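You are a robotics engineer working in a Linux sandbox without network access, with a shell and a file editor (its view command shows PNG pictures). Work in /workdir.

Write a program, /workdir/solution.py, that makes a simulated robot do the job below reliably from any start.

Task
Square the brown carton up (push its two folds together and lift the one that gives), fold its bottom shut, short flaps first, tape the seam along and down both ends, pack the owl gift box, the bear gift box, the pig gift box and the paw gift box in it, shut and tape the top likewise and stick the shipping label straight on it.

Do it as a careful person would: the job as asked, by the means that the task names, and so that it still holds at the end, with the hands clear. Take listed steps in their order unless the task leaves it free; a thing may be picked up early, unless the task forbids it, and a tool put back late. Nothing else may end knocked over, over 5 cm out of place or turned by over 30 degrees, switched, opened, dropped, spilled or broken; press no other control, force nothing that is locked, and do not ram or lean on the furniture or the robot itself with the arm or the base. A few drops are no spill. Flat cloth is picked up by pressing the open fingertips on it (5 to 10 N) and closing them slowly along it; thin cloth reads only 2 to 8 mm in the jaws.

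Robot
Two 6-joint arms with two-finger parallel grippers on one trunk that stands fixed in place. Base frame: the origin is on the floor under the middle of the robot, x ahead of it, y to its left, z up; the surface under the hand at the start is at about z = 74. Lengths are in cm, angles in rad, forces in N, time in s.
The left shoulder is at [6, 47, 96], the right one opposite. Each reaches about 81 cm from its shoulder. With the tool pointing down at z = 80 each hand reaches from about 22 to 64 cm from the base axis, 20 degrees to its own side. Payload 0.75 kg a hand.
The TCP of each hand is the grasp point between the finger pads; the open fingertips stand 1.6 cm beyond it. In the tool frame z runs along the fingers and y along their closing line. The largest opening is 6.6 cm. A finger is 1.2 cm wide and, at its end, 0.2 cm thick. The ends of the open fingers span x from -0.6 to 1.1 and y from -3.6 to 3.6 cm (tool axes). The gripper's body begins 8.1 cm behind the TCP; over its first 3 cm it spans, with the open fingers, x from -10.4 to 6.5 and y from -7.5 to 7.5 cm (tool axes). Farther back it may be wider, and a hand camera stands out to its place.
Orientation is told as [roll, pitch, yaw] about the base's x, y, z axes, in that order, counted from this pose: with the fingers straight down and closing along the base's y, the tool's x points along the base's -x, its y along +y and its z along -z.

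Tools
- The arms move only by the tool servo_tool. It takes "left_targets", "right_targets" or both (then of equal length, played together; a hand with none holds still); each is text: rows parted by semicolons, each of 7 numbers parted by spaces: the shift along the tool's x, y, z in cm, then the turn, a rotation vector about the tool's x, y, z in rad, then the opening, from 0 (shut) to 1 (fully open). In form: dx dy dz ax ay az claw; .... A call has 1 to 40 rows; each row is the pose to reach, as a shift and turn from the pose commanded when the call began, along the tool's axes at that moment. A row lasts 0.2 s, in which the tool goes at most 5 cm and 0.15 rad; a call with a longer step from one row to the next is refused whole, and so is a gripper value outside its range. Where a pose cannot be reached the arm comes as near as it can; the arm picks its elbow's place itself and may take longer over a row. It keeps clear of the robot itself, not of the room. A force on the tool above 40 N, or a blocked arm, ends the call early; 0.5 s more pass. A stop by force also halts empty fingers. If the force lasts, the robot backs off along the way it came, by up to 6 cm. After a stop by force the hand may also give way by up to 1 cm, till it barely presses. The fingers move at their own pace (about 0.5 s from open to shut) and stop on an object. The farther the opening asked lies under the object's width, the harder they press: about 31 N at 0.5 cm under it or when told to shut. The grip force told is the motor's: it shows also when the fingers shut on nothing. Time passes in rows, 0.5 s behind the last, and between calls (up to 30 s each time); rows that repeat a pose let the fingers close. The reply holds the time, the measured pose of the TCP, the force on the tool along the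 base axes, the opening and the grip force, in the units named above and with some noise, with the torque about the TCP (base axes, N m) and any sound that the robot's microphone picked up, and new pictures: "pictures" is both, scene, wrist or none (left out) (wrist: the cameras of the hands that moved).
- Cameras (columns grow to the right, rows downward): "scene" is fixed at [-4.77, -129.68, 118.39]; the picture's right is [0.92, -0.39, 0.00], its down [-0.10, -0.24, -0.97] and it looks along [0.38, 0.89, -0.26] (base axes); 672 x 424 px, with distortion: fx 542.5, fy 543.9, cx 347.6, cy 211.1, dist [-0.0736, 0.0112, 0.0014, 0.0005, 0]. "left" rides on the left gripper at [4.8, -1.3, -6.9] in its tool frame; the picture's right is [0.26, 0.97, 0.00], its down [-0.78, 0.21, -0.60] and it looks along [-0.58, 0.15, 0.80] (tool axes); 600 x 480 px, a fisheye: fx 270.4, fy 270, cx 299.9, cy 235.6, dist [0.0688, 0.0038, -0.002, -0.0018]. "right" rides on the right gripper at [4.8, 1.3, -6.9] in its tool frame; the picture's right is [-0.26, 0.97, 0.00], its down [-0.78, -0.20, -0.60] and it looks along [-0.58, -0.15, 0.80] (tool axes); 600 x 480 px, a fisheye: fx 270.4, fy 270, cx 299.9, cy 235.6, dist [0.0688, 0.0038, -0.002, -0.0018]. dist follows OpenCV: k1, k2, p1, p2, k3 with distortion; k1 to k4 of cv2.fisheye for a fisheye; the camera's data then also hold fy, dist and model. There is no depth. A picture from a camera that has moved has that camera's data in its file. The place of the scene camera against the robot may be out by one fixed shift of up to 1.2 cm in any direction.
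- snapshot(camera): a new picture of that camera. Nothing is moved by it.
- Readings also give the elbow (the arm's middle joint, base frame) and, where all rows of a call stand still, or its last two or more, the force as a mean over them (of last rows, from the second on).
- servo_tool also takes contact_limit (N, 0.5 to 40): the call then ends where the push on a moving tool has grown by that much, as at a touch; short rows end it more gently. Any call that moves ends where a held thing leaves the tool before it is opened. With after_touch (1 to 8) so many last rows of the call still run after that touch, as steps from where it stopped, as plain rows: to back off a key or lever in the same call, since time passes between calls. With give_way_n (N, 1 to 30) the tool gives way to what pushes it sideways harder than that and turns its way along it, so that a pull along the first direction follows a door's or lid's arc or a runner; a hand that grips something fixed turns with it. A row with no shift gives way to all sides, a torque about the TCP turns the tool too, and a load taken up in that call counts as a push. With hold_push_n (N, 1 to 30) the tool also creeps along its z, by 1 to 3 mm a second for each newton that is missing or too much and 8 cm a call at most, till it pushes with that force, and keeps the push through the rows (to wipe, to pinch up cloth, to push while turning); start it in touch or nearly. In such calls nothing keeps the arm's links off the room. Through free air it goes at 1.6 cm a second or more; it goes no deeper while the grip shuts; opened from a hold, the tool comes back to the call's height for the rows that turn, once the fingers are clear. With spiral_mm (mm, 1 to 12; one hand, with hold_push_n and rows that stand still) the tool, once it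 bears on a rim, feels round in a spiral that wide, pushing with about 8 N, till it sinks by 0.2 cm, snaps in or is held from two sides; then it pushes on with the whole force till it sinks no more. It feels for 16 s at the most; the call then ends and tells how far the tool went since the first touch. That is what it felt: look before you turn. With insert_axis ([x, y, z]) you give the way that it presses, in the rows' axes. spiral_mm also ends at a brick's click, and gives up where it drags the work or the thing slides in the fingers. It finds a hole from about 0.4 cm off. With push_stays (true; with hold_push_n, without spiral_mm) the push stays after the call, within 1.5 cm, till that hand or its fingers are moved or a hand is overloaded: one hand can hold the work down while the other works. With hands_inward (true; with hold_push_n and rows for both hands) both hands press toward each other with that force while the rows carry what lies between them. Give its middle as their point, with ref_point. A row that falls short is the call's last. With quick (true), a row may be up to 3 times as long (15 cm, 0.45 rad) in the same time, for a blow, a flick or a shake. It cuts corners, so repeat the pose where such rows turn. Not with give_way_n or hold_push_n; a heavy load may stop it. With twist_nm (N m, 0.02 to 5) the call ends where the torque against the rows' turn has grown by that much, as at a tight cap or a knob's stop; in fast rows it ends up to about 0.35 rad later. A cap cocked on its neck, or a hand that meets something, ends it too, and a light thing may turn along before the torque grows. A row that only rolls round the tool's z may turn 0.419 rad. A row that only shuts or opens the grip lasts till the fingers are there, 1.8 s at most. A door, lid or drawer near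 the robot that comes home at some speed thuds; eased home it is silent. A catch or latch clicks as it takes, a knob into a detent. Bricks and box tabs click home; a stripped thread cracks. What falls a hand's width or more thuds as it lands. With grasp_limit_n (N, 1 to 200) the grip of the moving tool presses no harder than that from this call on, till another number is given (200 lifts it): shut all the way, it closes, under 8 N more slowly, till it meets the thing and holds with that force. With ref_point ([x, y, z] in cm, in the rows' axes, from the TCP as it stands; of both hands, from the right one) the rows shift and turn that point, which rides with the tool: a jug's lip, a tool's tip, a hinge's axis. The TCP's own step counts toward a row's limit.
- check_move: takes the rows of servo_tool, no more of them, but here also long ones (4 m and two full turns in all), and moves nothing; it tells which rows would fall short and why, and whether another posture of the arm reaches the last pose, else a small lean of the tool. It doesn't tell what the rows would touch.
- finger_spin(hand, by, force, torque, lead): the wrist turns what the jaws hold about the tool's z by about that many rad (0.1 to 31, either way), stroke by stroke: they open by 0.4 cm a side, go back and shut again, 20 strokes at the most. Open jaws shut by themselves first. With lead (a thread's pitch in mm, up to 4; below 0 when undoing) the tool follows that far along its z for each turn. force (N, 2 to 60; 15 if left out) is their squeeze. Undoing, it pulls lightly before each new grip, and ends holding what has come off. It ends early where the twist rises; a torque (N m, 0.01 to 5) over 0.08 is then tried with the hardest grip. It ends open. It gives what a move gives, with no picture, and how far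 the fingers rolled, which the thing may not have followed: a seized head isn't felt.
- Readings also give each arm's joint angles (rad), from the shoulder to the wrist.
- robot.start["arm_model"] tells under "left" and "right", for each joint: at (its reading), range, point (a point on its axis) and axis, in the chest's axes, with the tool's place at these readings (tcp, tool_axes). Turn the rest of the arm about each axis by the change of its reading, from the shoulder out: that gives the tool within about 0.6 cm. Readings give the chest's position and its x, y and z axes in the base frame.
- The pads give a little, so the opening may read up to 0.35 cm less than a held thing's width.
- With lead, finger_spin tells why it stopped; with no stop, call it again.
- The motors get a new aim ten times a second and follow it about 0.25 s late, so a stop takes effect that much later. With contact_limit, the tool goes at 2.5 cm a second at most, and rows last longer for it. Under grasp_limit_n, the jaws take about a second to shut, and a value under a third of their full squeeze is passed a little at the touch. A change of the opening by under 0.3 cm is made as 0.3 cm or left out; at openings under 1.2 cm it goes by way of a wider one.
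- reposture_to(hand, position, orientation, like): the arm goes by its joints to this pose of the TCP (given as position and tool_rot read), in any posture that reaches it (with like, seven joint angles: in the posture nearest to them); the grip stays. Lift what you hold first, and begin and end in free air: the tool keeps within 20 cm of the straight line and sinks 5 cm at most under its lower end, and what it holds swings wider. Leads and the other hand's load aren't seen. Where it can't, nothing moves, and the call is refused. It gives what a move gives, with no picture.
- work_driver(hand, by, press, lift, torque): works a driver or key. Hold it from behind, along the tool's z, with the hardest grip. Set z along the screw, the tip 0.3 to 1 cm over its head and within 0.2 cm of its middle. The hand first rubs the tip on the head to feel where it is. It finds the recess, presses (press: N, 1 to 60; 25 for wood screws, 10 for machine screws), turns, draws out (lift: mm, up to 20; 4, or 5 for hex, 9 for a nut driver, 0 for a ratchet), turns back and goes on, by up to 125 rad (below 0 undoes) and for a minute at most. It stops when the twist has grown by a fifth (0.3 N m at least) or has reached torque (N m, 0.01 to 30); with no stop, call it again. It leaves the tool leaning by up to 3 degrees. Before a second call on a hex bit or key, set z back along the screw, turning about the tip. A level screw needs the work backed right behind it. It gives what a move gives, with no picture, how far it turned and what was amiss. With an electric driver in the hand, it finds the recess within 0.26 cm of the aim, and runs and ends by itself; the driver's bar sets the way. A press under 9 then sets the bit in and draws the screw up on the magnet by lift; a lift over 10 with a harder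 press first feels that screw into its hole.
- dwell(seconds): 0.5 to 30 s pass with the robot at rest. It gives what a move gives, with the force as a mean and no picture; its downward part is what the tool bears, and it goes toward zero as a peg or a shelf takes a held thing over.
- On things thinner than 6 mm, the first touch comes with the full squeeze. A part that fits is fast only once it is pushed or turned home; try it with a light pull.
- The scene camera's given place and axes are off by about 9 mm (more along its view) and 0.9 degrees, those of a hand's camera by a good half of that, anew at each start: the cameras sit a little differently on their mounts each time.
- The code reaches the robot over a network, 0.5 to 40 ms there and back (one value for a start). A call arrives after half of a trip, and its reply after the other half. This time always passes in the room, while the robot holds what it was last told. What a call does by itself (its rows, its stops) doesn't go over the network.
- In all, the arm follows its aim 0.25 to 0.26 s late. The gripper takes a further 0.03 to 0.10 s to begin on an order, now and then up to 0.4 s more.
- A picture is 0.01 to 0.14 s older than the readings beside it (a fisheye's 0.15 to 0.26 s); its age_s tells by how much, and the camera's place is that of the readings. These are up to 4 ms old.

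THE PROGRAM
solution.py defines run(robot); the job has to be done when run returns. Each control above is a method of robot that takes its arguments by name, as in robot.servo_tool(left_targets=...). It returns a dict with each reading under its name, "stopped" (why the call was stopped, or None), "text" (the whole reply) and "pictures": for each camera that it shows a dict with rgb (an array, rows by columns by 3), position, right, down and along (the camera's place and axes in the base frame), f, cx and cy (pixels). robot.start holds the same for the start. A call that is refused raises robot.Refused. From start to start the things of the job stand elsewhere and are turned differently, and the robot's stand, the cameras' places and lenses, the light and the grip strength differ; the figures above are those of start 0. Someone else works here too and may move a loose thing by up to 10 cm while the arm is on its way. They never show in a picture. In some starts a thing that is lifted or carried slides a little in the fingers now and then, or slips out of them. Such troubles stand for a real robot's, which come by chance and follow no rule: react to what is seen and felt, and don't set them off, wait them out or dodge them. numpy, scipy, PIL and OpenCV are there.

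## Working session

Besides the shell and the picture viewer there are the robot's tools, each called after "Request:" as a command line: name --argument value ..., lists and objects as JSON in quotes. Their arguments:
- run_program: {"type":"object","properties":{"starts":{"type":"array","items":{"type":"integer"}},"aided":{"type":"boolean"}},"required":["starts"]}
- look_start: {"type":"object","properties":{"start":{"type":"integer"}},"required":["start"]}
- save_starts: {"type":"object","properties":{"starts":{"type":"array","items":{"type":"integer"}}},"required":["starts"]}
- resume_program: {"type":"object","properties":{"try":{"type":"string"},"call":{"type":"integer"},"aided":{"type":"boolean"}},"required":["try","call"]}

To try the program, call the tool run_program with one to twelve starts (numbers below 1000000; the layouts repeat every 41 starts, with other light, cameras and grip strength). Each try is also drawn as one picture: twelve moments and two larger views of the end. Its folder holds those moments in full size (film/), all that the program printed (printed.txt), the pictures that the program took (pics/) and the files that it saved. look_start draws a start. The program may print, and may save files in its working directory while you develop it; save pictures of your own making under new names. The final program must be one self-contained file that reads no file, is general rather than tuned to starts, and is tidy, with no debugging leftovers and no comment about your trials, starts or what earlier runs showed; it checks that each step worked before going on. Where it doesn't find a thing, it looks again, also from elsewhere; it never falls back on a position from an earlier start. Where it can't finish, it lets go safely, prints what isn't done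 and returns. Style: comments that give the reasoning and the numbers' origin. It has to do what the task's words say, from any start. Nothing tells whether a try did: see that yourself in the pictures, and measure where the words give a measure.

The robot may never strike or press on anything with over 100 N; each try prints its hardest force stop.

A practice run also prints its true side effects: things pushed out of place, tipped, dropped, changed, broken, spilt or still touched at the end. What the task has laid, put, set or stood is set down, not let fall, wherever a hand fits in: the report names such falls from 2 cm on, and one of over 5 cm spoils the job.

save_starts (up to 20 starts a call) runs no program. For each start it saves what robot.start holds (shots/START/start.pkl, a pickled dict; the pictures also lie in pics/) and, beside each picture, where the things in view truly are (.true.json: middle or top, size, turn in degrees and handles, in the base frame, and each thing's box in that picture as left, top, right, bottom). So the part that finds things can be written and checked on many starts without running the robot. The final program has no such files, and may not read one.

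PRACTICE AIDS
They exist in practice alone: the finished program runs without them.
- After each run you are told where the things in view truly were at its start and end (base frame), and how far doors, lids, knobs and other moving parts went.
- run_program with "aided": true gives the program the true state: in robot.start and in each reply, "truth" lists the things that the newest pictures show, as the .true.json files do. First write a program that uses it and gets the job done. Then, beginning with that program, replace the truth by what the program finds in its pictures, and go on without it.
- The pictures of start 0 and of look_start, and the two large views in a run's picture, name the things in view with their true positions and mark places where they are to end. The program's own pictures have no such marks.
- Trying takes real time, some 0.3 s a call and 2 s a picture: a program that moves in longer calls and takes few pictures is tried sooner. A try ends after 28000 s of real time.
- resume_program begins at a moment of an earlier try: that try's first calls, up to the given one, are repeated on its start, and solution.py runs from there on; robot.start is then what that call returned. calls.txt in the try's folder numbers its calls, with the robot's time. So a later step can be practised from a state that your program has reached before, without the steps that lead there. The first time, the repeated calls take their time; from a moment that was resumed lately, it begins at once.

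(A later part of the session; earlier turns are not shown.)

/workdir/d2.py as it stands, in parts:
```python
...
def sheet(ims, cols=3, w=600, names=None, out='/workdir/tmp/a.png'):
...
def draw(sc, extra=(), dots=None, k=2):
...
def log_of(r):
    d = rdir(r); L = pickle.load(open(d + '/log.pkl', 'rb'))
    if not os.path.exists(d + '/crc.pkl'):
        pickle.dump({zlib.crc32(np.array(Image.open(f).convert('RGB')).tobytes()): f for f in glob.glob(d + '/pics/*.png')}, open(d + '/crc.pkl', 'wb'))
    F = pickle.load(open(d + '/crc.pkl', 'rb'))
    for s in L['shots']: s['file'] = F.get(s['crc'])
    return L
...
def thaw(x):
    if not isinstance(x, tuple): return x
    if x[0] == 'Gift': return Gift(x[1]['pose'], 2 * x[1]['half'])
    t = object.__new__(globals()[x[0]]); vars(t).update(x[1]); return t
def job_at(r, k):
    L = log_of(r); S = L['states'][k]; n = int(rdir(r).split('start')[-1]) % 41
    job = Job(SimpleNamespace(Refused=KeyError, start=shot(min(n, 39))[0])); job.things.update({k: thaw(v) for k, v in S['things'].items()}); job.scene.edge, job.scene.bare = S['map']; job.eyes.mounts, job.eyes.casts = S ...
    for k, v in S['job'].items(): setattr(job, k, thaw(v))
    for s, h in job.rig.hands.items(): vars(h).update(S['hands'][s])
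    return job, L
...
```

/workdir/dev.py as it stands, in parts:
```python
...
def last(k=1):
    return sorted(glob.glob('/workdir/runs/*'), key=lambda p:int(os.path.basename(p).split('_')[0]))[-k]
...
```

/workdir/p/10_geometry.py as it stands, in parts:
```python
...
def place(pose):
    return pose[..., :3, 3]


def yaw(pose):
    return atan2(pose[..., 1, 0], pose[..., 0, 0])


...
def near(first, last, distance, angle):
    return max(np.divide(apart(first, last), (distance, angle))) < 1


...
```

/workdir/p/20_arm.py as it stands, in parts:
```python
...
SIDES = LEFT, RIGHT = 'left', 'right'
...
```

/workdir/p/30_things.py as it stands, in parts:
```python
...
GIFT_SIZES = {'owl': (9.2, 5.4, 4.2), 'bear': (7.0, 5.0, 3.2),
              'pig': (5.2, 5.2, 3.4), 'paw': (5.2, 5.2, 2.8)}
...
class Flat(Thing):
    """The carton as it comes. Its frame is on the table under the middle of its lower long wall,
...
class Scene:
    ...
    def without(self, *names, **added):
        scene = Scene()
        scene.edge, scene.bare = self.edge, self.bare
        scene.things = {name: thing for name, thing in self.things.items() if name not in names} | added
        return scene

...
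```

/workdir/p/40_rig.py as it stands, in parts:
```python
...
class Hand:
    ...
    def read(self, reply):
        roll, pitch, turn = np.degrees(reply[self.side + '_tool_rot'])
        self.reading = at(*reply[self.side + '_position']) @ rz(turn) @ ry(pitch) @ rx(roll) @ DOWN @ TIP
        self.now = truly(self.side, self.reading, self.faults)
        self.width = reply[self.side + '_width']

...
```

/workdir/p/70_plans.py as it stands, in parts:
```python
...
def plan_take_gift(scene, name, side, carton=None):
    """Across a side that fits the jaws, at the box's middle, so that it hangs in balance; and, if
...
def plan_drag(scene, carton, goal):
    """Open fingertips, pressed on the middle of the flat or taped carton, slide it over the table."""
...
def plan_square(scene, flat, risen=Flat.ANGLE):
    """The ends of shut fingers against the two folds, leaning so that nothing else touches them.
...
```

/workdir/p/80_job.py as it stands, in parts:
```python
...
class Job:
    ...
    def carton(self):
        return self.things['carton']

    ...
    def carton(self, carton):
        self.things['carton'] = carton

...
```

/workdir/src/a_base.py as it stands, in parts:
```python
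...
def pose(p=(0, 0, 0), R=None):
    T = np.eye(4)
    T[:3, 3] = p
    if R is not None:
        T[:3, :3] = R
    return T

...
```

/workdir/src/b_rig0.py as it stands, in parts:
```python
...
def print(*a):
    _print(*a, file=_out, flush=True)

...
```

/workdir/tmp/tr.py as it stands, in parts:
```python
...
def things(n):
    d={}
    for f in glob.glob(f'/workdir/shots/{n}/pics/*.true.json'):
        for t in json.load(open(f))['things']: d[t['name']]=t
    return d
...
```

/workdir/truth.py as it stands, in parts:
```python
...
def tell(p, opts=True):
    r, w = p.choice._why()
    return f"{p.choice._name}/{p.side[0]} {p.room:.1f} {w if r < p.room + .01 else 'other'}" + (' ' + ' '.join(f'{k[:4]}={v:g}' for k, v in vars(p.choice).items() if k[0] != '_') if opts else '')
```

View /workdir/tmp/a.png

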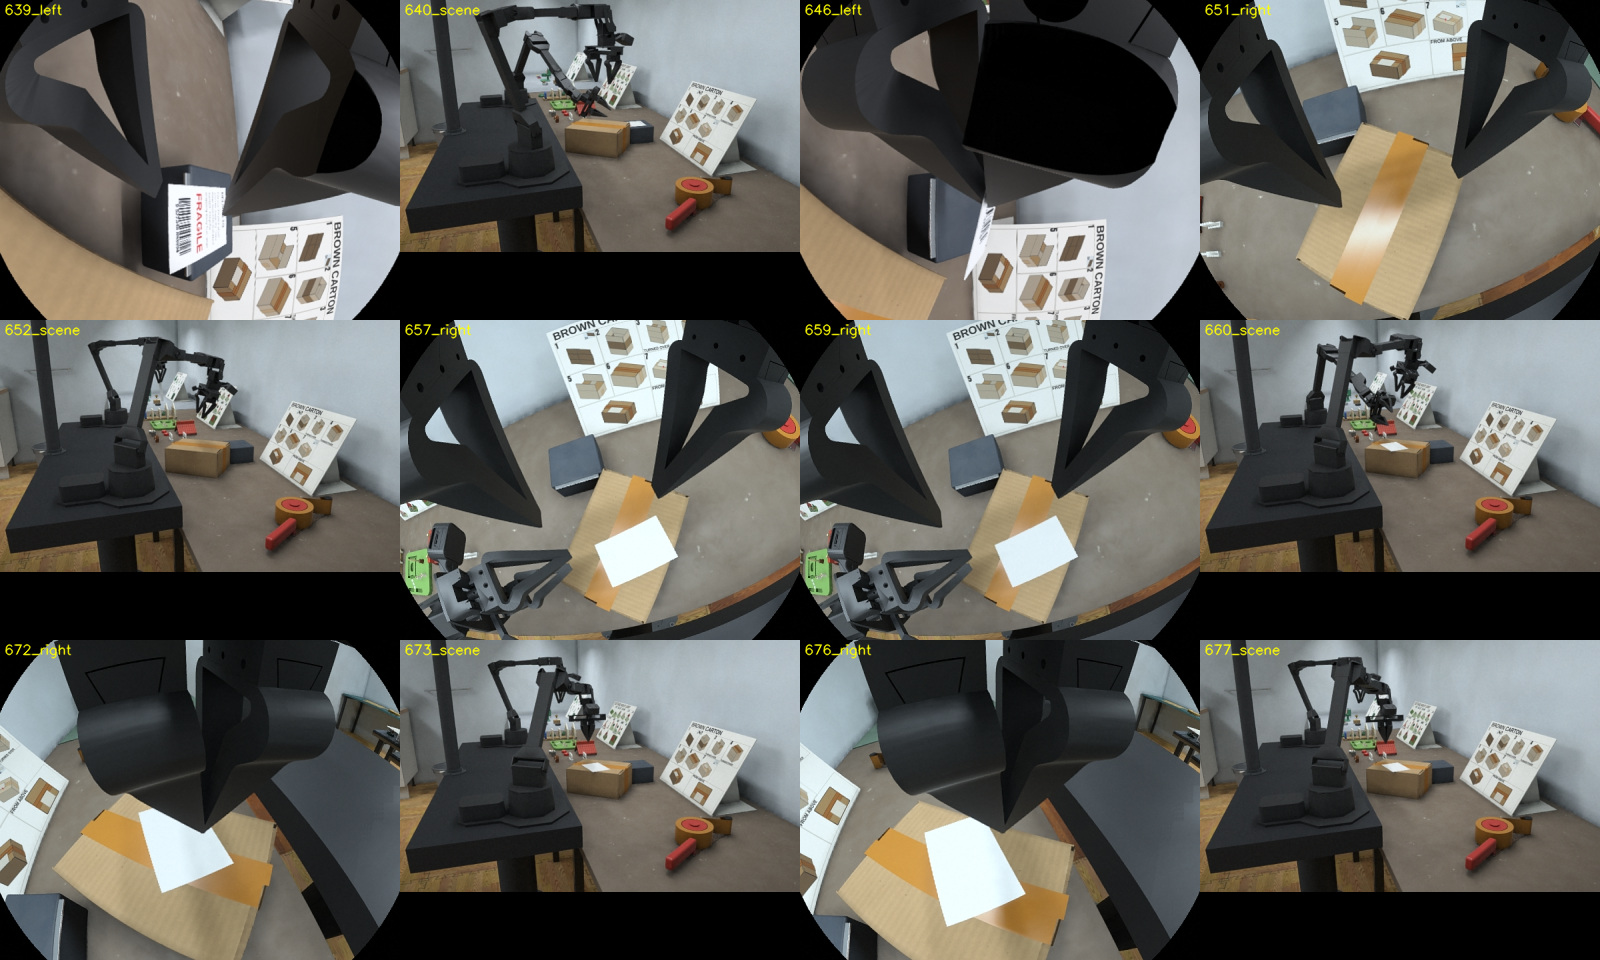

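```bash
cd /workdir && export OMP_NUM_THREADS=1 OPENBLAS_NUM_THREADS=1; cat > tmp/t.py <<'E'
exec(open('d2.py').read())
L=log_of((83,12))
for rep,h in L['calls']:
    if 1290<rep['t']<1330: n=h[LEFT][1]; print(rep['t'],place(n).round(1),n[2,:3].round(1),rep['left_width'],rep['left_finger_force'],rep['left_wrist_force'],rep.get('heard'),rep.get('stopped'))
for s in L['shots']:
    t=s['T'].get('shipping label')
    if 1285<s['reply']['t']<1332 and t: print(s['reply']['t'], {k:v for k,v in t.items() if k not in('box','name','size')})
L=log_of(80)
print([(int(rep['t']),rep['left_width'],rep['left_finger_force']) for rep,h in L['calls'] if rep['left_width']<1][:12])
d='runs/083_start12/pics/'
sheet([np.array(Image.open(d+'646_left.png'))[::-1,::-1][220:460,150:450,:3], np.array(Image.open(d+'652_scene.png'))[:200,150:400,:3]],2,500)
E
python3 tmp/t.py; cat p/60_eyes.py
```

```text
1290.8 [44.3 -1.2 86.4] [-0.  -0.9 -0.5] 3.29 0.0 [-0.8, -0.1, -0.2]  None
1292.7 [47.  -2.4 81.5] [ 0.  -0.9 -0.5] 3.29 0.1 [-2.2, 2.1, 1.9]  None
1294.4 [49.8 -4.2 81.1] [-0.  -0.9 -0.5] 3.29 0.0 [-1.5, 2.5, 0.8]  None
1296.0 [50.1 -4.5 82.5] [ 0.  -0.9 -0.5] 0.0 33.3 [-5.2, 5.3, 10.4]  None
1301.3 [44.2 -1.2 95. ] [-0.  -0.9 -0.5] 0.0 32.9 [0.4, 0.5, -1.2]  None
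1302.3 [44.2 -1.2 95. ] [-0.  -0.9 -0.5] 0.0 33.0 [0.3, 0.3, -1.9]  None
1311.0 [ 36.6  37.4 104.4] [ 0.   0.3 -1. ] 6.58 0.0 [0.4, -1.1, 0.8]  None
1313.1 [ 29.8  38.  106.1] [-0. -0. -1.] 6.58 0.1 [2.6, 0.0, 1.4]  None
1315.5 [ 29.7  38.  106.1] [-0. -0. -1.] 6.58 0.0 [2.1, -0.4, 0.1]  None
1316.5 [ 29.7  38.  106.1] [-0. -0. -1.] 6.58 0.0 [1.5, -0.7, 0.5]  None
1320.9 [ 29.7  38.  106.1] [-0. -0. -1.] 6.58 0.0 [1.9, -0.2, 0.5]  None
1327.0 [34.7 -5.2 94.5] [-0.  -0.9 -0.4] 6.58 0.2 [-1.4, 1.4, 1.0]  None
1329.5 [34.7 -5.2 94.4] [-0.  -0.9 -0.4] 6.58 0.1 [-1.7, 2.0, -0.6]  None
1290.8 {'centre': [53.9, -4.2, 81.5], 'yaw': -91.0, 'tilt': 0, 'foot_top_z': [81.4, 81.6], 't': 1290.8}
1290.8 {'centre': [53.9, -4.2, 81.5], 'yaw': -91.0, 'tilt': 0, 'foot_top_z': [81.4, 81.6], 't': 1290.8}
1302.3 {'centre': [47.6, -0.7, 92.4], 'yaw': -94.0, 'tilt': 40, 'foot_top_z': [88.4, 96.5], 't': 1302.3}
1316.5 {'centre': [30.3, 40.1, 101.5], 'yaw': 70.0, 'tilt': 97, 'foot_top_z': [95.4, 107.6], 't': 1316.5}
1316.5 {'centre': [30.3, 40.1, 101.5], 'yaw': 70.0, 'tilt': 97, 'foot_top_z': [95.4, 107.6], 't': 1316.5}
1330.5 {'centre': [34.1, -12.2, 84.5], 'yaw': -170.0, 'tilt': 179, 'foot_top_z': [84.4, 84.5], 't': 1330.5}
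1331.7 {'centre': [34.1, -12.2, 84.5], 'yaw': -170.0, 'tilt': 179, 'foot_top_z': [84.4, 84.5], 't': 1331.7}
1331.7 {'centre': [34.1, -12.2, 84.5], 'yaw': -170.0, 'tilt': 179, 'foot_top_z': [84.4, 84.5], 't': 1331.7}
[(1349, 0.0, 31.2), (1350, 0.0, 31.4), (1356, 0.0, 30.9), (1357, 0.0, 30.6), (1365, 0.0, 31.3), (1369, 0.0, 31.2), (1372, 0.0, 31.1), (1373, 0.0, 31.0), (1378, 0.0, 31.1), (1379, 0.0, 30.7), (1382, 0.0, 30.9), (1384, 0.0, 30.5)]
# ---- Finding things

# The bounds of each thing's colour less the table's, measured under many lights.
WHITE = (-0.26, 0.0, 0.3), (0.02, 0.22, 9)
PAINTS = {'carton': ((-0.1, -0.9, -1.5), (0.45, -0.09, 1)), 'gun': ((0.42, -0.2, -2), (9, 0.3, 1)),
          'feeder': WHITE, 'label': WHITE,
          'owl': ((-9, 0.0, -2), (-0.27, 0.22, 1)), 'bear': ((-0.2, -9, -1), (0.16, -0.29, 1)),
          'pig': ((0.05, 0.07, -0.6), (0.36, 0.2, 1)), 'paw': ((-0.08, 0.22, -1.2), (0.3, 9, 1))}

# How far off a thing may be: shifts and turns, and for a carton also its skew and its four flaps.
ON_TABLE = vec(1.2, 1.2, 0.03, 0.1, 0.1, 6)
ASKEW = vec(1.2, 1.2, 1, 2.5, 2.5, 6)  # as it seems before the robot is calibrated
STANDING = vec(1.2, 1.2, 0.15, 0.7, 0.7, 5, 3, 12, 12, 12, 12)
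LYING = vec(1.5, 2.5, 0.3, 0.2, 0.2, 6, 8, 3, 3, 3, 3)
IN_HAND = vec(0.4, 0.15, 0.4, 1.5, 7, 1.5)
# How far off the robot may be: a camera on its mount, each joint's zero and the arm's foot; and
# what the joints' play adds to that in any one picture.
MOUNT = {'scene': vec(0.7, 0.7, 1.1, 0.7, 0.7, 0.7), **dict.fromkeys(SIDES, vec(0.3, 0.3, 0.4, 0.4, 0.4, 0.4))}
FAULTS = vec(1.2, 1.2, 1.2, 3, 2, 2, 0.6, 0.6, 0.6)
PLAY = {'scene': vec(0.15, 0.15, 0.15, 0.06, 0.06, 0.06), **dict.fromkeys(SIDES, vec(0.15, 0.15, 0.15, 0.3, 0.3, 0.3))}

Guess = namedtuple('Guess', 'merit thing')  # a merit of 1 is what a right guess usually has


def best_of(*guesses):
    return max(guesses, key=lambda guess: guess.merit)


def shown(view, mask, thing, poses, scale=1.0):
    """For each pose, the share of the thing's painted parts that lies on the mask. What can't be
    seen counts a third."""
    points = np.vstack([apply(part.pose, part.half * lattice(
        *(np.linspace(-0.8, 0.8, int(1.2 + np.sqrt(1.5 * h))) for h in part.half))) for part in thing.painted])
    points = points.mean(0) + scale * (points - points.mean(0))
    return view.sample(np.where(view.clear, mask - 1 / 3, 0), view.project(apply(poses, points))).mean(-1) + 1 / 3


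def expected(thing):
    """The thing as it should be, and how far from that it may be."""
    if not isinstance(thing, Carton):
        return thing, ON_TABLE
    if thing.pose[2, 2] < 0.7:
        return thing, LYING
    thing = thing.standing(*place(thing.pose)[:2], yaw(thing.pose))
    if thing.flaps[list(LONG)].min() > 80:
        return thing.with_flaps(SHORT + LONG, 90), np.r_[STANDING[:7], np.ones(4)]
    return thing, STANDING


def around(thing, distance, angle):
    x, y, _ = thing.middle[:, None] + np.arange(-distance, distance + 1)
    return x, y, np.arange(-angle, angle + 1, 10)


def likely_poses(view, mask, thing, xs, ys, turns):
    """The few places where the thing's shape best matches a patch of its colour: the patch fills
    the shape, but not the shape enlarged."""
    middle = thing.middle
    spots = lattice(xs, ys, [middle[2]])
    spots = spots[view.sample(ndimage.maximum_filter(mask, 15), view.project(spots)) > 0.5]
    poses = (at(*spots.T)[:, None] @ rz(turns) @ at(*-middle) @ thing.pose).reshape(-1, 4, 4)
    scores = np.concatenate([2 * shown(view, mask, thing, some) - shown(view, mask, thing, some, 1.5)
                             for some in np.array_split(poses, len(poses) // 9000 + 1)])
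    for _ in range(8):
        if scores.max(initial=0) > 0.5:
            best = poses[scores.argmax()]
            scores[(norm(place(poses) - place(best)) < 5) & (np.abs(wrap(yaw(poses) - yaw(best))) < 19)] = 0
            yield best


class Eyes:
    def __init__(self, rig):
        self.rig, self.scene = rig, rig.scene
        self.mounts = dict.fromkeys(MOUNT, np.zeros(6))
        self.views, self.casts = [], {}

    def view(self, camera, reply=None):
        picture = (reply or self.rig.robot.snapshot(camera=camera))['pictures'][camera]
        view = View(camera, picture, np.vstack([hand.bulk() for hand in self.rig.hands.values()]))
        view.given, view.reading = view.pose, camera in SIDES and self.rig.hands[camera].reading
        view.pose = self.true_camera(view, {})
        return view

    def true_camera(self, view, changes):
        """Where a picture was taken from, by the calibration with these changes."""
        camera = view.camera
        pose = view.given @ from_steps(self.mounts[camera] + changes.get((camera, 'mount'), 0) + changes.get(view, 0))
        if camera not in SIDES:
            return pose
        faults = self.rig.hands[camera].faults + changes.get((camera, 'faults'), 0)
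        return truly(camera, view.reading, faults) @ inv(view.reading) @ pose

    @lru_cache(maxsize=8)
    def mask(self, view, name):
        """The pixels of a thing's colour. A gift box is a patch of white and its own colour; that
        and the label are filled in where they bear print."""
        def painted(paint):
            return (cv2.inRange(view.colour, *PAINTS[paint] + self.casts[view.camera]) > 0) & view.clear

        own, white = painted(name), painted('label')
        mask = np.float32(own)
        if name not in ('carton', 'gun'):
            patches = ndimage.label(ndimage.binary_closing(own | white, iterations=2))[0]
            sizes, owns, whites = (np.bincount(patches.ravel(), np.ravel(part)) for part in (patches > 0, own, white))
            mask[:] = 0
            for patch in np.flatnonzero((sizes > 100) & (owns > 0.04 * sizes) & (whites > 0.1 * sizes)):
                hull = cv2.convexHull(cv2.findNonZero(np.uint8(patches == patch)))
                inside = cv2.fillConvexPoly(0 * mask, hull, 1)
                around = cv2.dilate(inside, None, iterations=3) > 0
                if name not in GIFT_SIZES or name == max(GIFT_SIZES, key=lambda g: painted(g)[around].sum()):
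                    mask = np.maximum(mask, inside)
        return cv2.GaussianBlur(mask, (0, 0), 2)

    def tried(self, views, name, thing, doubt, frame=None):
        """How good a guess turns out, by its edges and its colour, and the thing as fitted.

        Each picture's evidence is kept apart, so that it can be taken anew once the others have
        narrowed the search.
        """
        varied = partial(thing.varied, frame=at(*place(thing.pose)) if frame is None else frame)
        evidence, sight, match = {None: (np.diag(doubt ** -2.0), 0 * doubt)}, {}, {}
        for view in views + views * (len(views) > 1):
            evidence.pop(view, None)
            weight, pull = map(sum, zip(*evidence.values()))
            mean, spread, sight[view], match[view] = fit_outline(
                view, lambda values: (view.pose @ from_steps(values[:6]), varied(values[6:])),
                self.scene.blocks(name), np.r_[np.zeros(6), np.linalg.solve(weight, pull)],
                block_diag(np.diag(PLAY[view.camera] ** 2), inv(weight)), self.rig.random)
            if match[view] > 0.35:
                sure = inv(spread[6:, 6:])
                evidence[view] = sure - weight, sure @ mean[6:] - pull
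        thing = varied(np.linalg.solve(*map(sum, zip(*evidence.values()))))
        seen = sum(sight.values())
        agreement = sum(sight[view] * match[view] for view in views) / max(seen, 0.4 + 0.5 * seen)
        colour = max(shown(view, self.mask(view, name), thing, thing.pose) for view in views)
        return Guess(agreement / thing.CLEAR * min(0.7 + 0.5 * colour, 1), thing)

    def searched(self, view, name, thing, doubt, *grid):
        return best_of(Guess(0, thing), *(self.tried([view], name, thing.but(pose=pose), doubt)
                                          for pose in likely_poses(view, self.mask(view, name), thing, *grid)))

    def glance(self, name, *cameras, or_else=()):
        """Finds a thing anew from where the cameras are, also if someone has moved it. `or_else`
        are other shapes that it may have, such as the one it had before a step."""
        guises = [expected(thing) for thing in (self.scene.things[name], *or_else)]
        self.rig.wait(0.5)  # pictures are up to 0.3 s old
        views = [self.view(camera) for camera in cameras]
        for view, hand in itertools.product(views, self.rig.hands.values()):
            load = moved(hand.now, hand.load.bulk)
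            view.clear &= ~view.covered_by(balls(load[:, :3], load[:, 3] + 0.5))
        guess, *others = (self.tried(views, name, *guise) for guise in guises)
        guess = best_of(guess, *(other._replace(merit=other.merit - 0.06) for other in others))
        for thing, doubt in guises:
            if guess.merit < 0.9:  # from the other cameras it may be hidden by something foreign
                alone = best_of(self.tried(views[:1], name, thing, doubt),
                                self.searched(views[0], name, thing, doubt, *around(thing, 16, 40)))
                guess = best_of(guess, self.tried(views, name, alone.thing, doubt),
                                alone._replace(merit=alone.merit - 0.15))
        if guess.merit > 0.7:
            self.scene.things[name] = guess.thing
        return guess.merit > 0.7

    def aim(self, side, target, distance, slope, azimuth=None):
        plan = plan_look(self.scene, self.rig.hands[side], self.rig.hands[OTHER[side]].bulk(),
                         target, distance, slope, azimuth)
        if plan.room > 0.5:
            self.rig.travel(side, plan.path[0], 1.0)
        return plan.choice.azimuth

    def find(self, name, side, distance=26, slope=65, or_else=()):
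        """Goes to look at a thing; where it isn't found, from farther off and from elsewhere."""
        target = self.scene.things[name].middle
        self.rig.rest(OTHER[side])
        azimuth = None
        for farther, turn in ((0, 50), (8, -100), (12, 50), (16, 0)):
            azimuth = self.aim(side, target, distance + farther, slope, azimuth) + turn
            if self.glance(name, side, 'scene', or_else=or_else):
                return self.scene.things[name]
        raise Trouble(f'the {name} is not found')

    def grip_on(self, side, name, thing, *cameras):
        """Sees how a thing sits in the fingers. Returns the hand's pose in the thing's frame."""
        self.rig.wait(0.5)
        hand, views = self.rig.hands[side], [self.view(camera) for camera in cameras]
        pads, guess = hand.now @ inv(PAD), Guess(0.6, thing.but(pose=hand.now @ inv(hand.load.grip)))
        for swivel in (0, -12, 12, -24, 24, -36, 36):
            if guess.merit < 0.85:
                held = thing.but(pose=pads @ ry(swivel) @ PAD @ inv(hand.load.grip))
                guess = best_of(guess, self.tried(views, name, held, IN_HAND, pads))
        hand.hold(thing, inv(guess.thing.pose) @ hand.now)
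        return hand.load.grip

    def sees_paint(self, name, side):
        """Whether a thing's colour is still where it was."""
        self.rig.wait(0.5)
        view, thing = self.view(side), self.scene.things[name]
        return shown(view, self.mask(view, name), thing, thing.pose) > 0.55

    def sees_tape(self, side, end):
        """Whether tape runs from 3 cm down that end well onto the seam. It makes the board's blue
        0.4 to 0.6 weaker than it is 5.5 cm to either side, except farther off, where it glares."""
        pose = self.scene.things['carton'].pose
        self.rig.rest(OTHER[side])
        self.aim(side, place(pose @ at(8 * end)), 24, 45, yaw(pose) + 90 + 90 * end)
        self.glance('carton', side, 'scene')
        line = vec(*((LENGTH + BOARD, 0, z) for z in (-3, -1.5)), *((x, 0, 0) for x in (10, 8, 6)))
        points = line * (end, 1, 1) + np.outer((-1, 1, -5.5, 5.5), Y)[:, None]
        view = self.view(side)
        pixels = view.project(apply(self.scene.things['carton'].pose, points))
        blue, clear = view.sample(view.colour[..., 1], pixels), view.sample(view.clear, pixels).min(0) > 0.9
        return (blue[:2].mean(0) < blue[2:].mean(0) - 0.15)[clear].all()

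    def survey(self):
        """Finds the things, and calibrates the robot by seeing them from many postures."""
        shapes = {'carton': Flat(at(z=TABLE)), 'gun': Gun(at(z=TABLE + Gun.HEIGHT)),
                  'feeder': Feeder(at(z=TABLE + Feeder.HEIGHT)),
                  **{name: Gift(at(z=TABLE + size[2] / 2), size) for name, size in GIFT_SIZES.items()}}
        self.views = [self.view(camera) for camera in (LEFT, RIGHT, 'scene')]
        looks = map(self.look_down, lattice((40, 52, 30), (36, 18, -2, -26, -55), [TABLE]))
        first = self.views[:2] + list(itertools.islice(looks, 5))
        self.find_casts()
        best = dict.fromkeys(shapes, Guess(0, None))
        for count, view in enumerate(itertools.chain(first, looks), 1):
            for name, shape in shapes.items():
                turns = np.arange(0, shape.PERIOD, 10) - shape.PERIOD / 2
                best[name] = best_of(best[name], self.searched(
                    view, name, shape, ON_TABLE, range(20, 72), range(-85, 45), turns))
            missing = [name for name, guess in best.items() if guess.merit < 0.95 - count / 60]
            if count >= len(first) and not missing:
                break
        expect(not missing, 'not found: ' + ', '.join(missing))
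        self.scene.things.update({name: guess.thing for name, guess in best.items()})
        map_table(self.scene, self.views)
        for side in (RIGHT, LEFT):
            self.rig.rest(OTHER[side])
            for pose in plan_tour(self.scene, side, self.rig.hands[OTHER[side]].bulk(), self.rig.random):
                self.rig.travel(side, pose, 1.0)
                self.still_view(side)
        self.calibrate()
        map_table(self.scene, self.views)

    def look_down(self, spot):
        side = RIGHT if spot[1] < 0 else LEFT
        self.rig.rest(OTHER[side])
        self.aim(side, spot, 40, 80)
        return self.still_view(side)

    def find_casts(self):
        """Each camera's colour cast is told by the table. The carton is the yellowest third of it."""
        ground, seen = lattice(range(30, 60), range(-62, 30), [TABLE]), {}
        for view in self.views:
            pixels = view.project(ground)
            seen.setdefault(view.camera, []).extend(
                view.sample(view.colour, pixels)[view.sample(view.clear, pixels) > 0.9])
        for camera, colours in seen.items():
            self.casts[camera] = np.median(sorted(colours, key=lambda c: c[1])[len(colours) // 3:], 0)

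    def still_view(self, side):
        self.rig.wait(0.5)
        self.views.append(self.view(side))
        return self.views[-1]

    def calibrate(self):
        """Finds each thing in each picture by itself, and then the faults that make all pictures
        agree best. Outlines that stay far off count less and less."""
        things, sights = self.scene.things, {}
        for view, (name, thing) in itertools.product(self.views, things.items()):
            merit, thing = self.searched(view, name, thing, ASKEW, *around(thing, 6, 10))
            if merit > 0.65:
                sights.setdefault(view, {})[name] = Sight(view, view.pose, thing, self.scene.blocks(name))
        doubts = {**dict.fromkeys(things, ON_TABLE * (4, 4, 1, 1, 1, 2)),
                  **{(camera, 'mount'): doubt for camera, doubt in MOUNT.items()},
                  **{(side, 'faults'): FAULTS for side in SIDES},
                  **{view: PLAY[view.camera] for view in self.views}}
        spreads = np.concatenate(list(doubts.values()))
        index = dict(zip(doubts, np.split(np.arange(len(spreads)), np.cumsum(list(map(len, doubts.values()))))))

        def changes(values):
            return {key: (spreads * values)[i] for key, i in index.items()}

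        def fitted(name, changed):
            return things[name].varied(changed[name], at(*place(things[name].pose)))

        def misfits(view, changed):
            pose = self.true_camera(view, changed)
            return np.concatenate([sight.shifts(pose, fitted(name, changed)) for name, sight in sights[view].items()])

        values = 0 * spreads
        for pixels in (60, 20, 8, 4, 3):
            weight, pull = np.eye(len(values)), -values
            for view, seen in sights.items():
                keys = index.keys() & {view, (view.camera, 'mount'), (view.camera, 'faults'), *seen}
                basis = np.eye(len(values))[np.concatenate([index[key] for key in keys])]
                off = misfits(view, changes(values))
                levers = slopes(lambda step: misfits(view, changes(values + step @ basis)), 0 * basis[:, 0]) @ basis
                trust = np.concatenate([sight.weights for sight in seen.values()]) / (1 + (off / pixels) ** 2) ** 2 / 2
                weight, pull = weight + levers.T * trust @ levers, pull - levers.T * trust @ off
            values = values + np.linalg.solve(weight, pull)
        changed = changes(values)
        things.update({name: fitted(name, changed) for name in things})
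        for view in self.views:
            view.pose = self.true_camera(view, changed)
        for camera in MOUNT:
            self.mounts[camera] = self.mounts[camera] + changed[camera, 'mount']
        for side, hand in self.rig.hands.items():
            hand.correct(changed[side, 'faults'])
```

View /workdir/tmp/a.png

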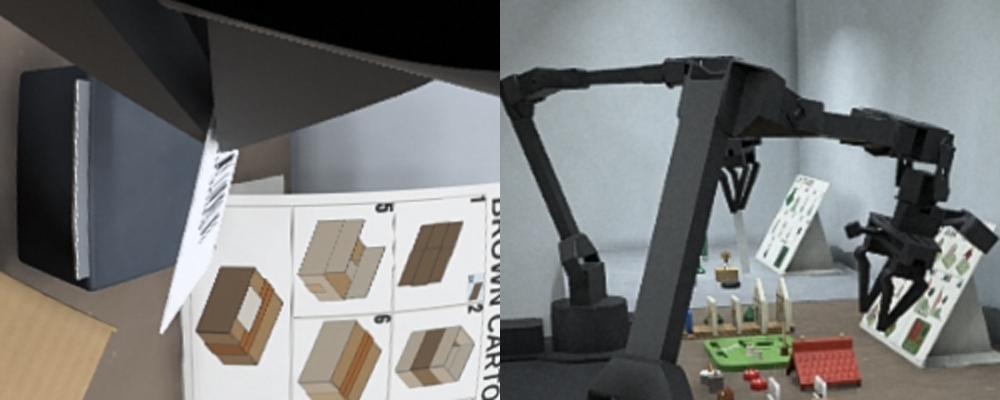

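```bash
cd /workdir && export OMP_NUM_THREADS=1 OPENBLAS_NUM_THREADS=1; cat > tmp/t.py <<'E'
exec(open('d2.py').read())
ims=[]
for n in (11,18,22,26):
    job,L=job_at((83,n),2); ims.append(draw(job.scene,[job.squaring,job.taping,job.packing],k=5)[90:,80:720]); print(n,job.packer,[(k,place(t.pose)[:2].round(),round(yaw(t.pose))) for k,t in job.things.items() if k in('owl','feeder')])
    if n<20:
        for s in SIDES: print(tell(plan_take_gift(job.scene.without('pig','paw','bear'),'owl',s)))
    else:
        sc=job.scene.without(*GIFT_SIZES); print(place(job.carton.pose),yaw(job.carton.pose),place(job.squaring.pose),yaw(job.squaring.pose),[tell(p) for p in plan_square(sc,job.squaring)])
        print([(place(thaw(l['after']).pose)[:2].round(1),round(yaw(thaw(l['after']).pose))) for l in L['looks'] if l['name']=='carton'][:9:2])
sheet(ims,2,640)
E
python3 tmp/t.py; cat dry_more.py; grep -n "def tell" -A16 truth.py
```

```text
11 right [('feeder', array([37.,  4.]), 6), ('owl', array([40., 21.]), -83)]
take_gift/l 4.0 finger-table@2 azim=0 lean=28 tilt=0 alon=0
take_gift/r -3.0 reach@2 azim=180 lean=36 tilt=-12 alon=-1.15
18 left [('feeder', array([53., 11.]), 0), ('owl', array([49., 10.]), -76)]
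take_gift/l -0.1 finger-11x8x0@2 azim=0 lean=45 tilt=0 alon=-1.15
take_gift/r -2.5 q2@2 azim=180 lean=28 tilt=-12 alon=-1.15
22 left [('feeder', array([47., -4.]), 31), ('owl', array([42., 20.]), -94)]
[ 46.62 -23.28  74.06] -8.196965945280343 [ 34.62 -29.28  74.06] -8.196965945280343 ['square/l 0.9 finger-table@1 x=-2.5 lean=46 swin=20 roll=-90', 'square/r 1.7 finger-table@1 x=-2.5 lean=35 swin=0 roll=-90']
[(array([ 46.7, -23. ]), -8), (array([ 31.4, -29.9]), 25), (array([ 31.4, -30. ]), 23), (array([ 31.4, -30. ]), 23), (array([ 31.5, -29.9]), 23)]
26 left [('feeder', array([42., -4.]), -1), ('owl', array([38.,  4.]), 56)]
[ 35.87 -28.42  74.05] -0.34145796980919346 [ 35.87 -28.42  74.05] -0.34145796980919346 ['square/l -0.9 other x=0 lean=40 swin=20 roll=-90', 'square/r 1.7 finger-table@1 x=0 lean=35 swin=-20 roll=-90']
[(array([ 36. , -28.2]), 0), (array([ 31.6, -29.5]), -92), (array([ 33.6, -13.8]), 135), (array([ 35.3, -15. ]), 139), (array([ 35. , -13.9]), 137)]
def _press(side, pose, force, within=2, rig=job.rig):
    rig.move({side: [Push(pose, force)]}); return pose
job.rig.press = _press

def _expect(c, why, e=globals().setdefault('expect0', expect)): e(c or any(w in why for w in ('slipped off', 'a finger met', 'does not open', 'label is not in')), why)
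globals()['expect'] = _expect
globals()['STIFFNESS'] = np.full(6, 1e6)
71:def tell(p, opts=True):
72-    r, w = p.choice._why()
73-    return f"{p.choice._name}/{p.side[0]} {p.room:.1f} {w if r < p.room + .01 else 'other'}" + (' ' + ' '.join(f'{k[:4]}={v:g}' for k, v in vars(p.choice).items() if k[0] != '_') if opts else '')
```

View /workdir/tmp/a.png

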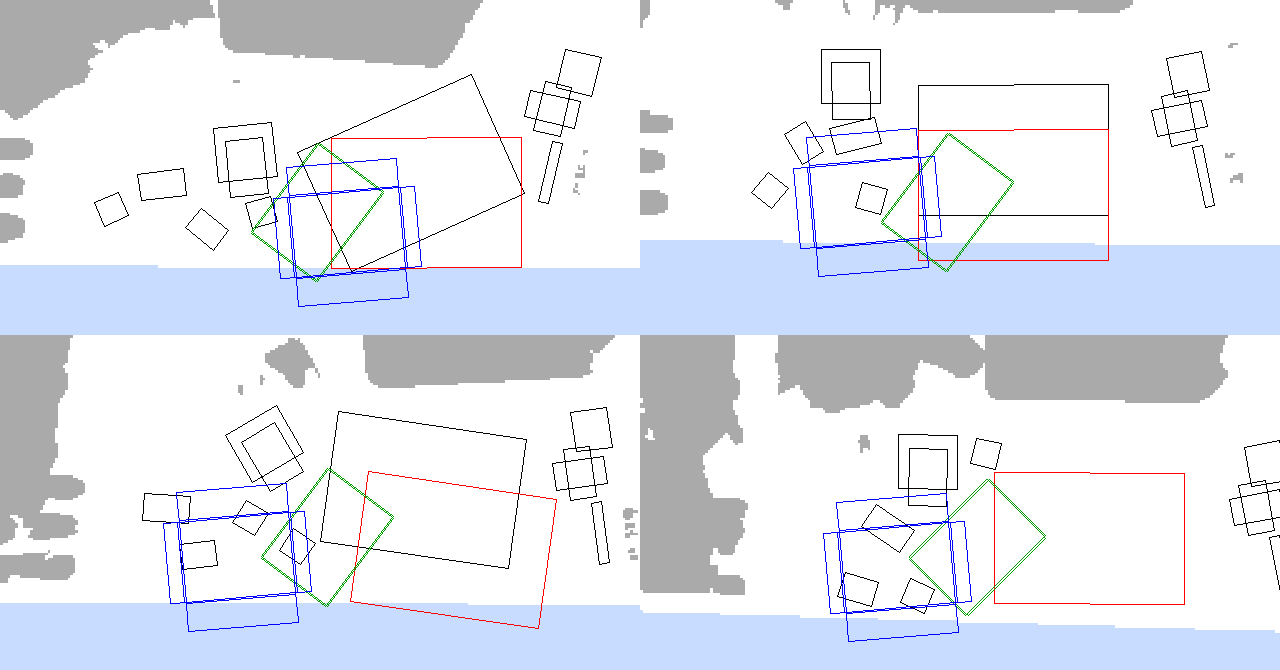

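```bash
cd /workdir && export OMP_NUM_THREADS=1 OPENBLAS_NUM_THREADS=1; cat > tmp/t.py <<'E'
exec(open('d2.py').read())
f=lambda t,P=np.eye(4):'(%.0f %.0f %.0f°)'%(*place(t.pose@P)[:2],yaw(t.pose))
L=log_of((83,11)); last={}
for l in L['looks']:
    t=thaw(l['after'])
    if l['kind']=='glance' and (l['name'] not in last or not near(last[l['name']],t.pose,1,9)): print(int(l['t']),l['name'],l['views'][0][0],f(t),end='; '); last[l['name']]=t.pose
print()
for r in [(81,k) for k in (1,3,4,5)]+[(83,k) for k in (2,6,7,12,22)]:
    job,L=job_at(r,3)
    if near(job.carton.pose,job.squaring.pose,2,6): continue
    o=[thaw(l['after']) for l in L['looks'] if l['name']=='carton']; o=[t for t in o if isinstance(t,Flat)]
    print(r,tell(plan_drag(job.scene,job.carton,job.squaring))[-16:],'goal',f(job.squaring,Flat.MIDDLE),*dict.fromkeys(f(t,Flat.MIDDLE) for t in o[::2]), 'edge %.0f'%np.polyval(job.scene.edge,-30))
E
python3 tmp/t.py
```

```text
152 paw right (34 1 -74°); 182 owl left (40 21 -82°); 212 pig left (35 31 24°); 243 pig right (34 3 -19°); 272 owl right (38 20 -140°); 291 pig right (62 -48 -80°); 352 owl right (34 22 -120°); 
(81, 3) other roll=0 y=0 goal (39 -19 1°) (39 -21 -11°) (40 -19 -8°) (40 -19 -7°) edge 24
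(81, 4) other roll=0 y=0 goal (39 -27 6°) (45 -35 6°) (39 -27 7°) edge 24
(81, 5) other roll=0 y=0 goal (35 -24 -10°) (44 -21 -34°) (35 -24 -3°) edge 23
(83, 2) other roll=0 y=0 goal (43 -26 0°) (52 -26 0°) (43 -26 14°) (44 -26 15°) (42 -23 14°) (43 -25 7°) (43 -26 7°) (43 -26 4°) edge 34
(83, 7) other roll=0 y=0 goal (36 -29 0°) (41 -26 1°) (36 -29 0°) edge 23
(83, 12) other roll=0 y=0 goal (34 -35 3°) (46 -34 3°) (34 -35 3°) edge 19
(83, 22) other roll=0 y=0 goal (33 -37 -8°) (46 -31 -8°) (35 -37 25°) (35 -37 23°) (35 -37 22°) (35 -37 21°) (35 -37 20°) edge 23
```

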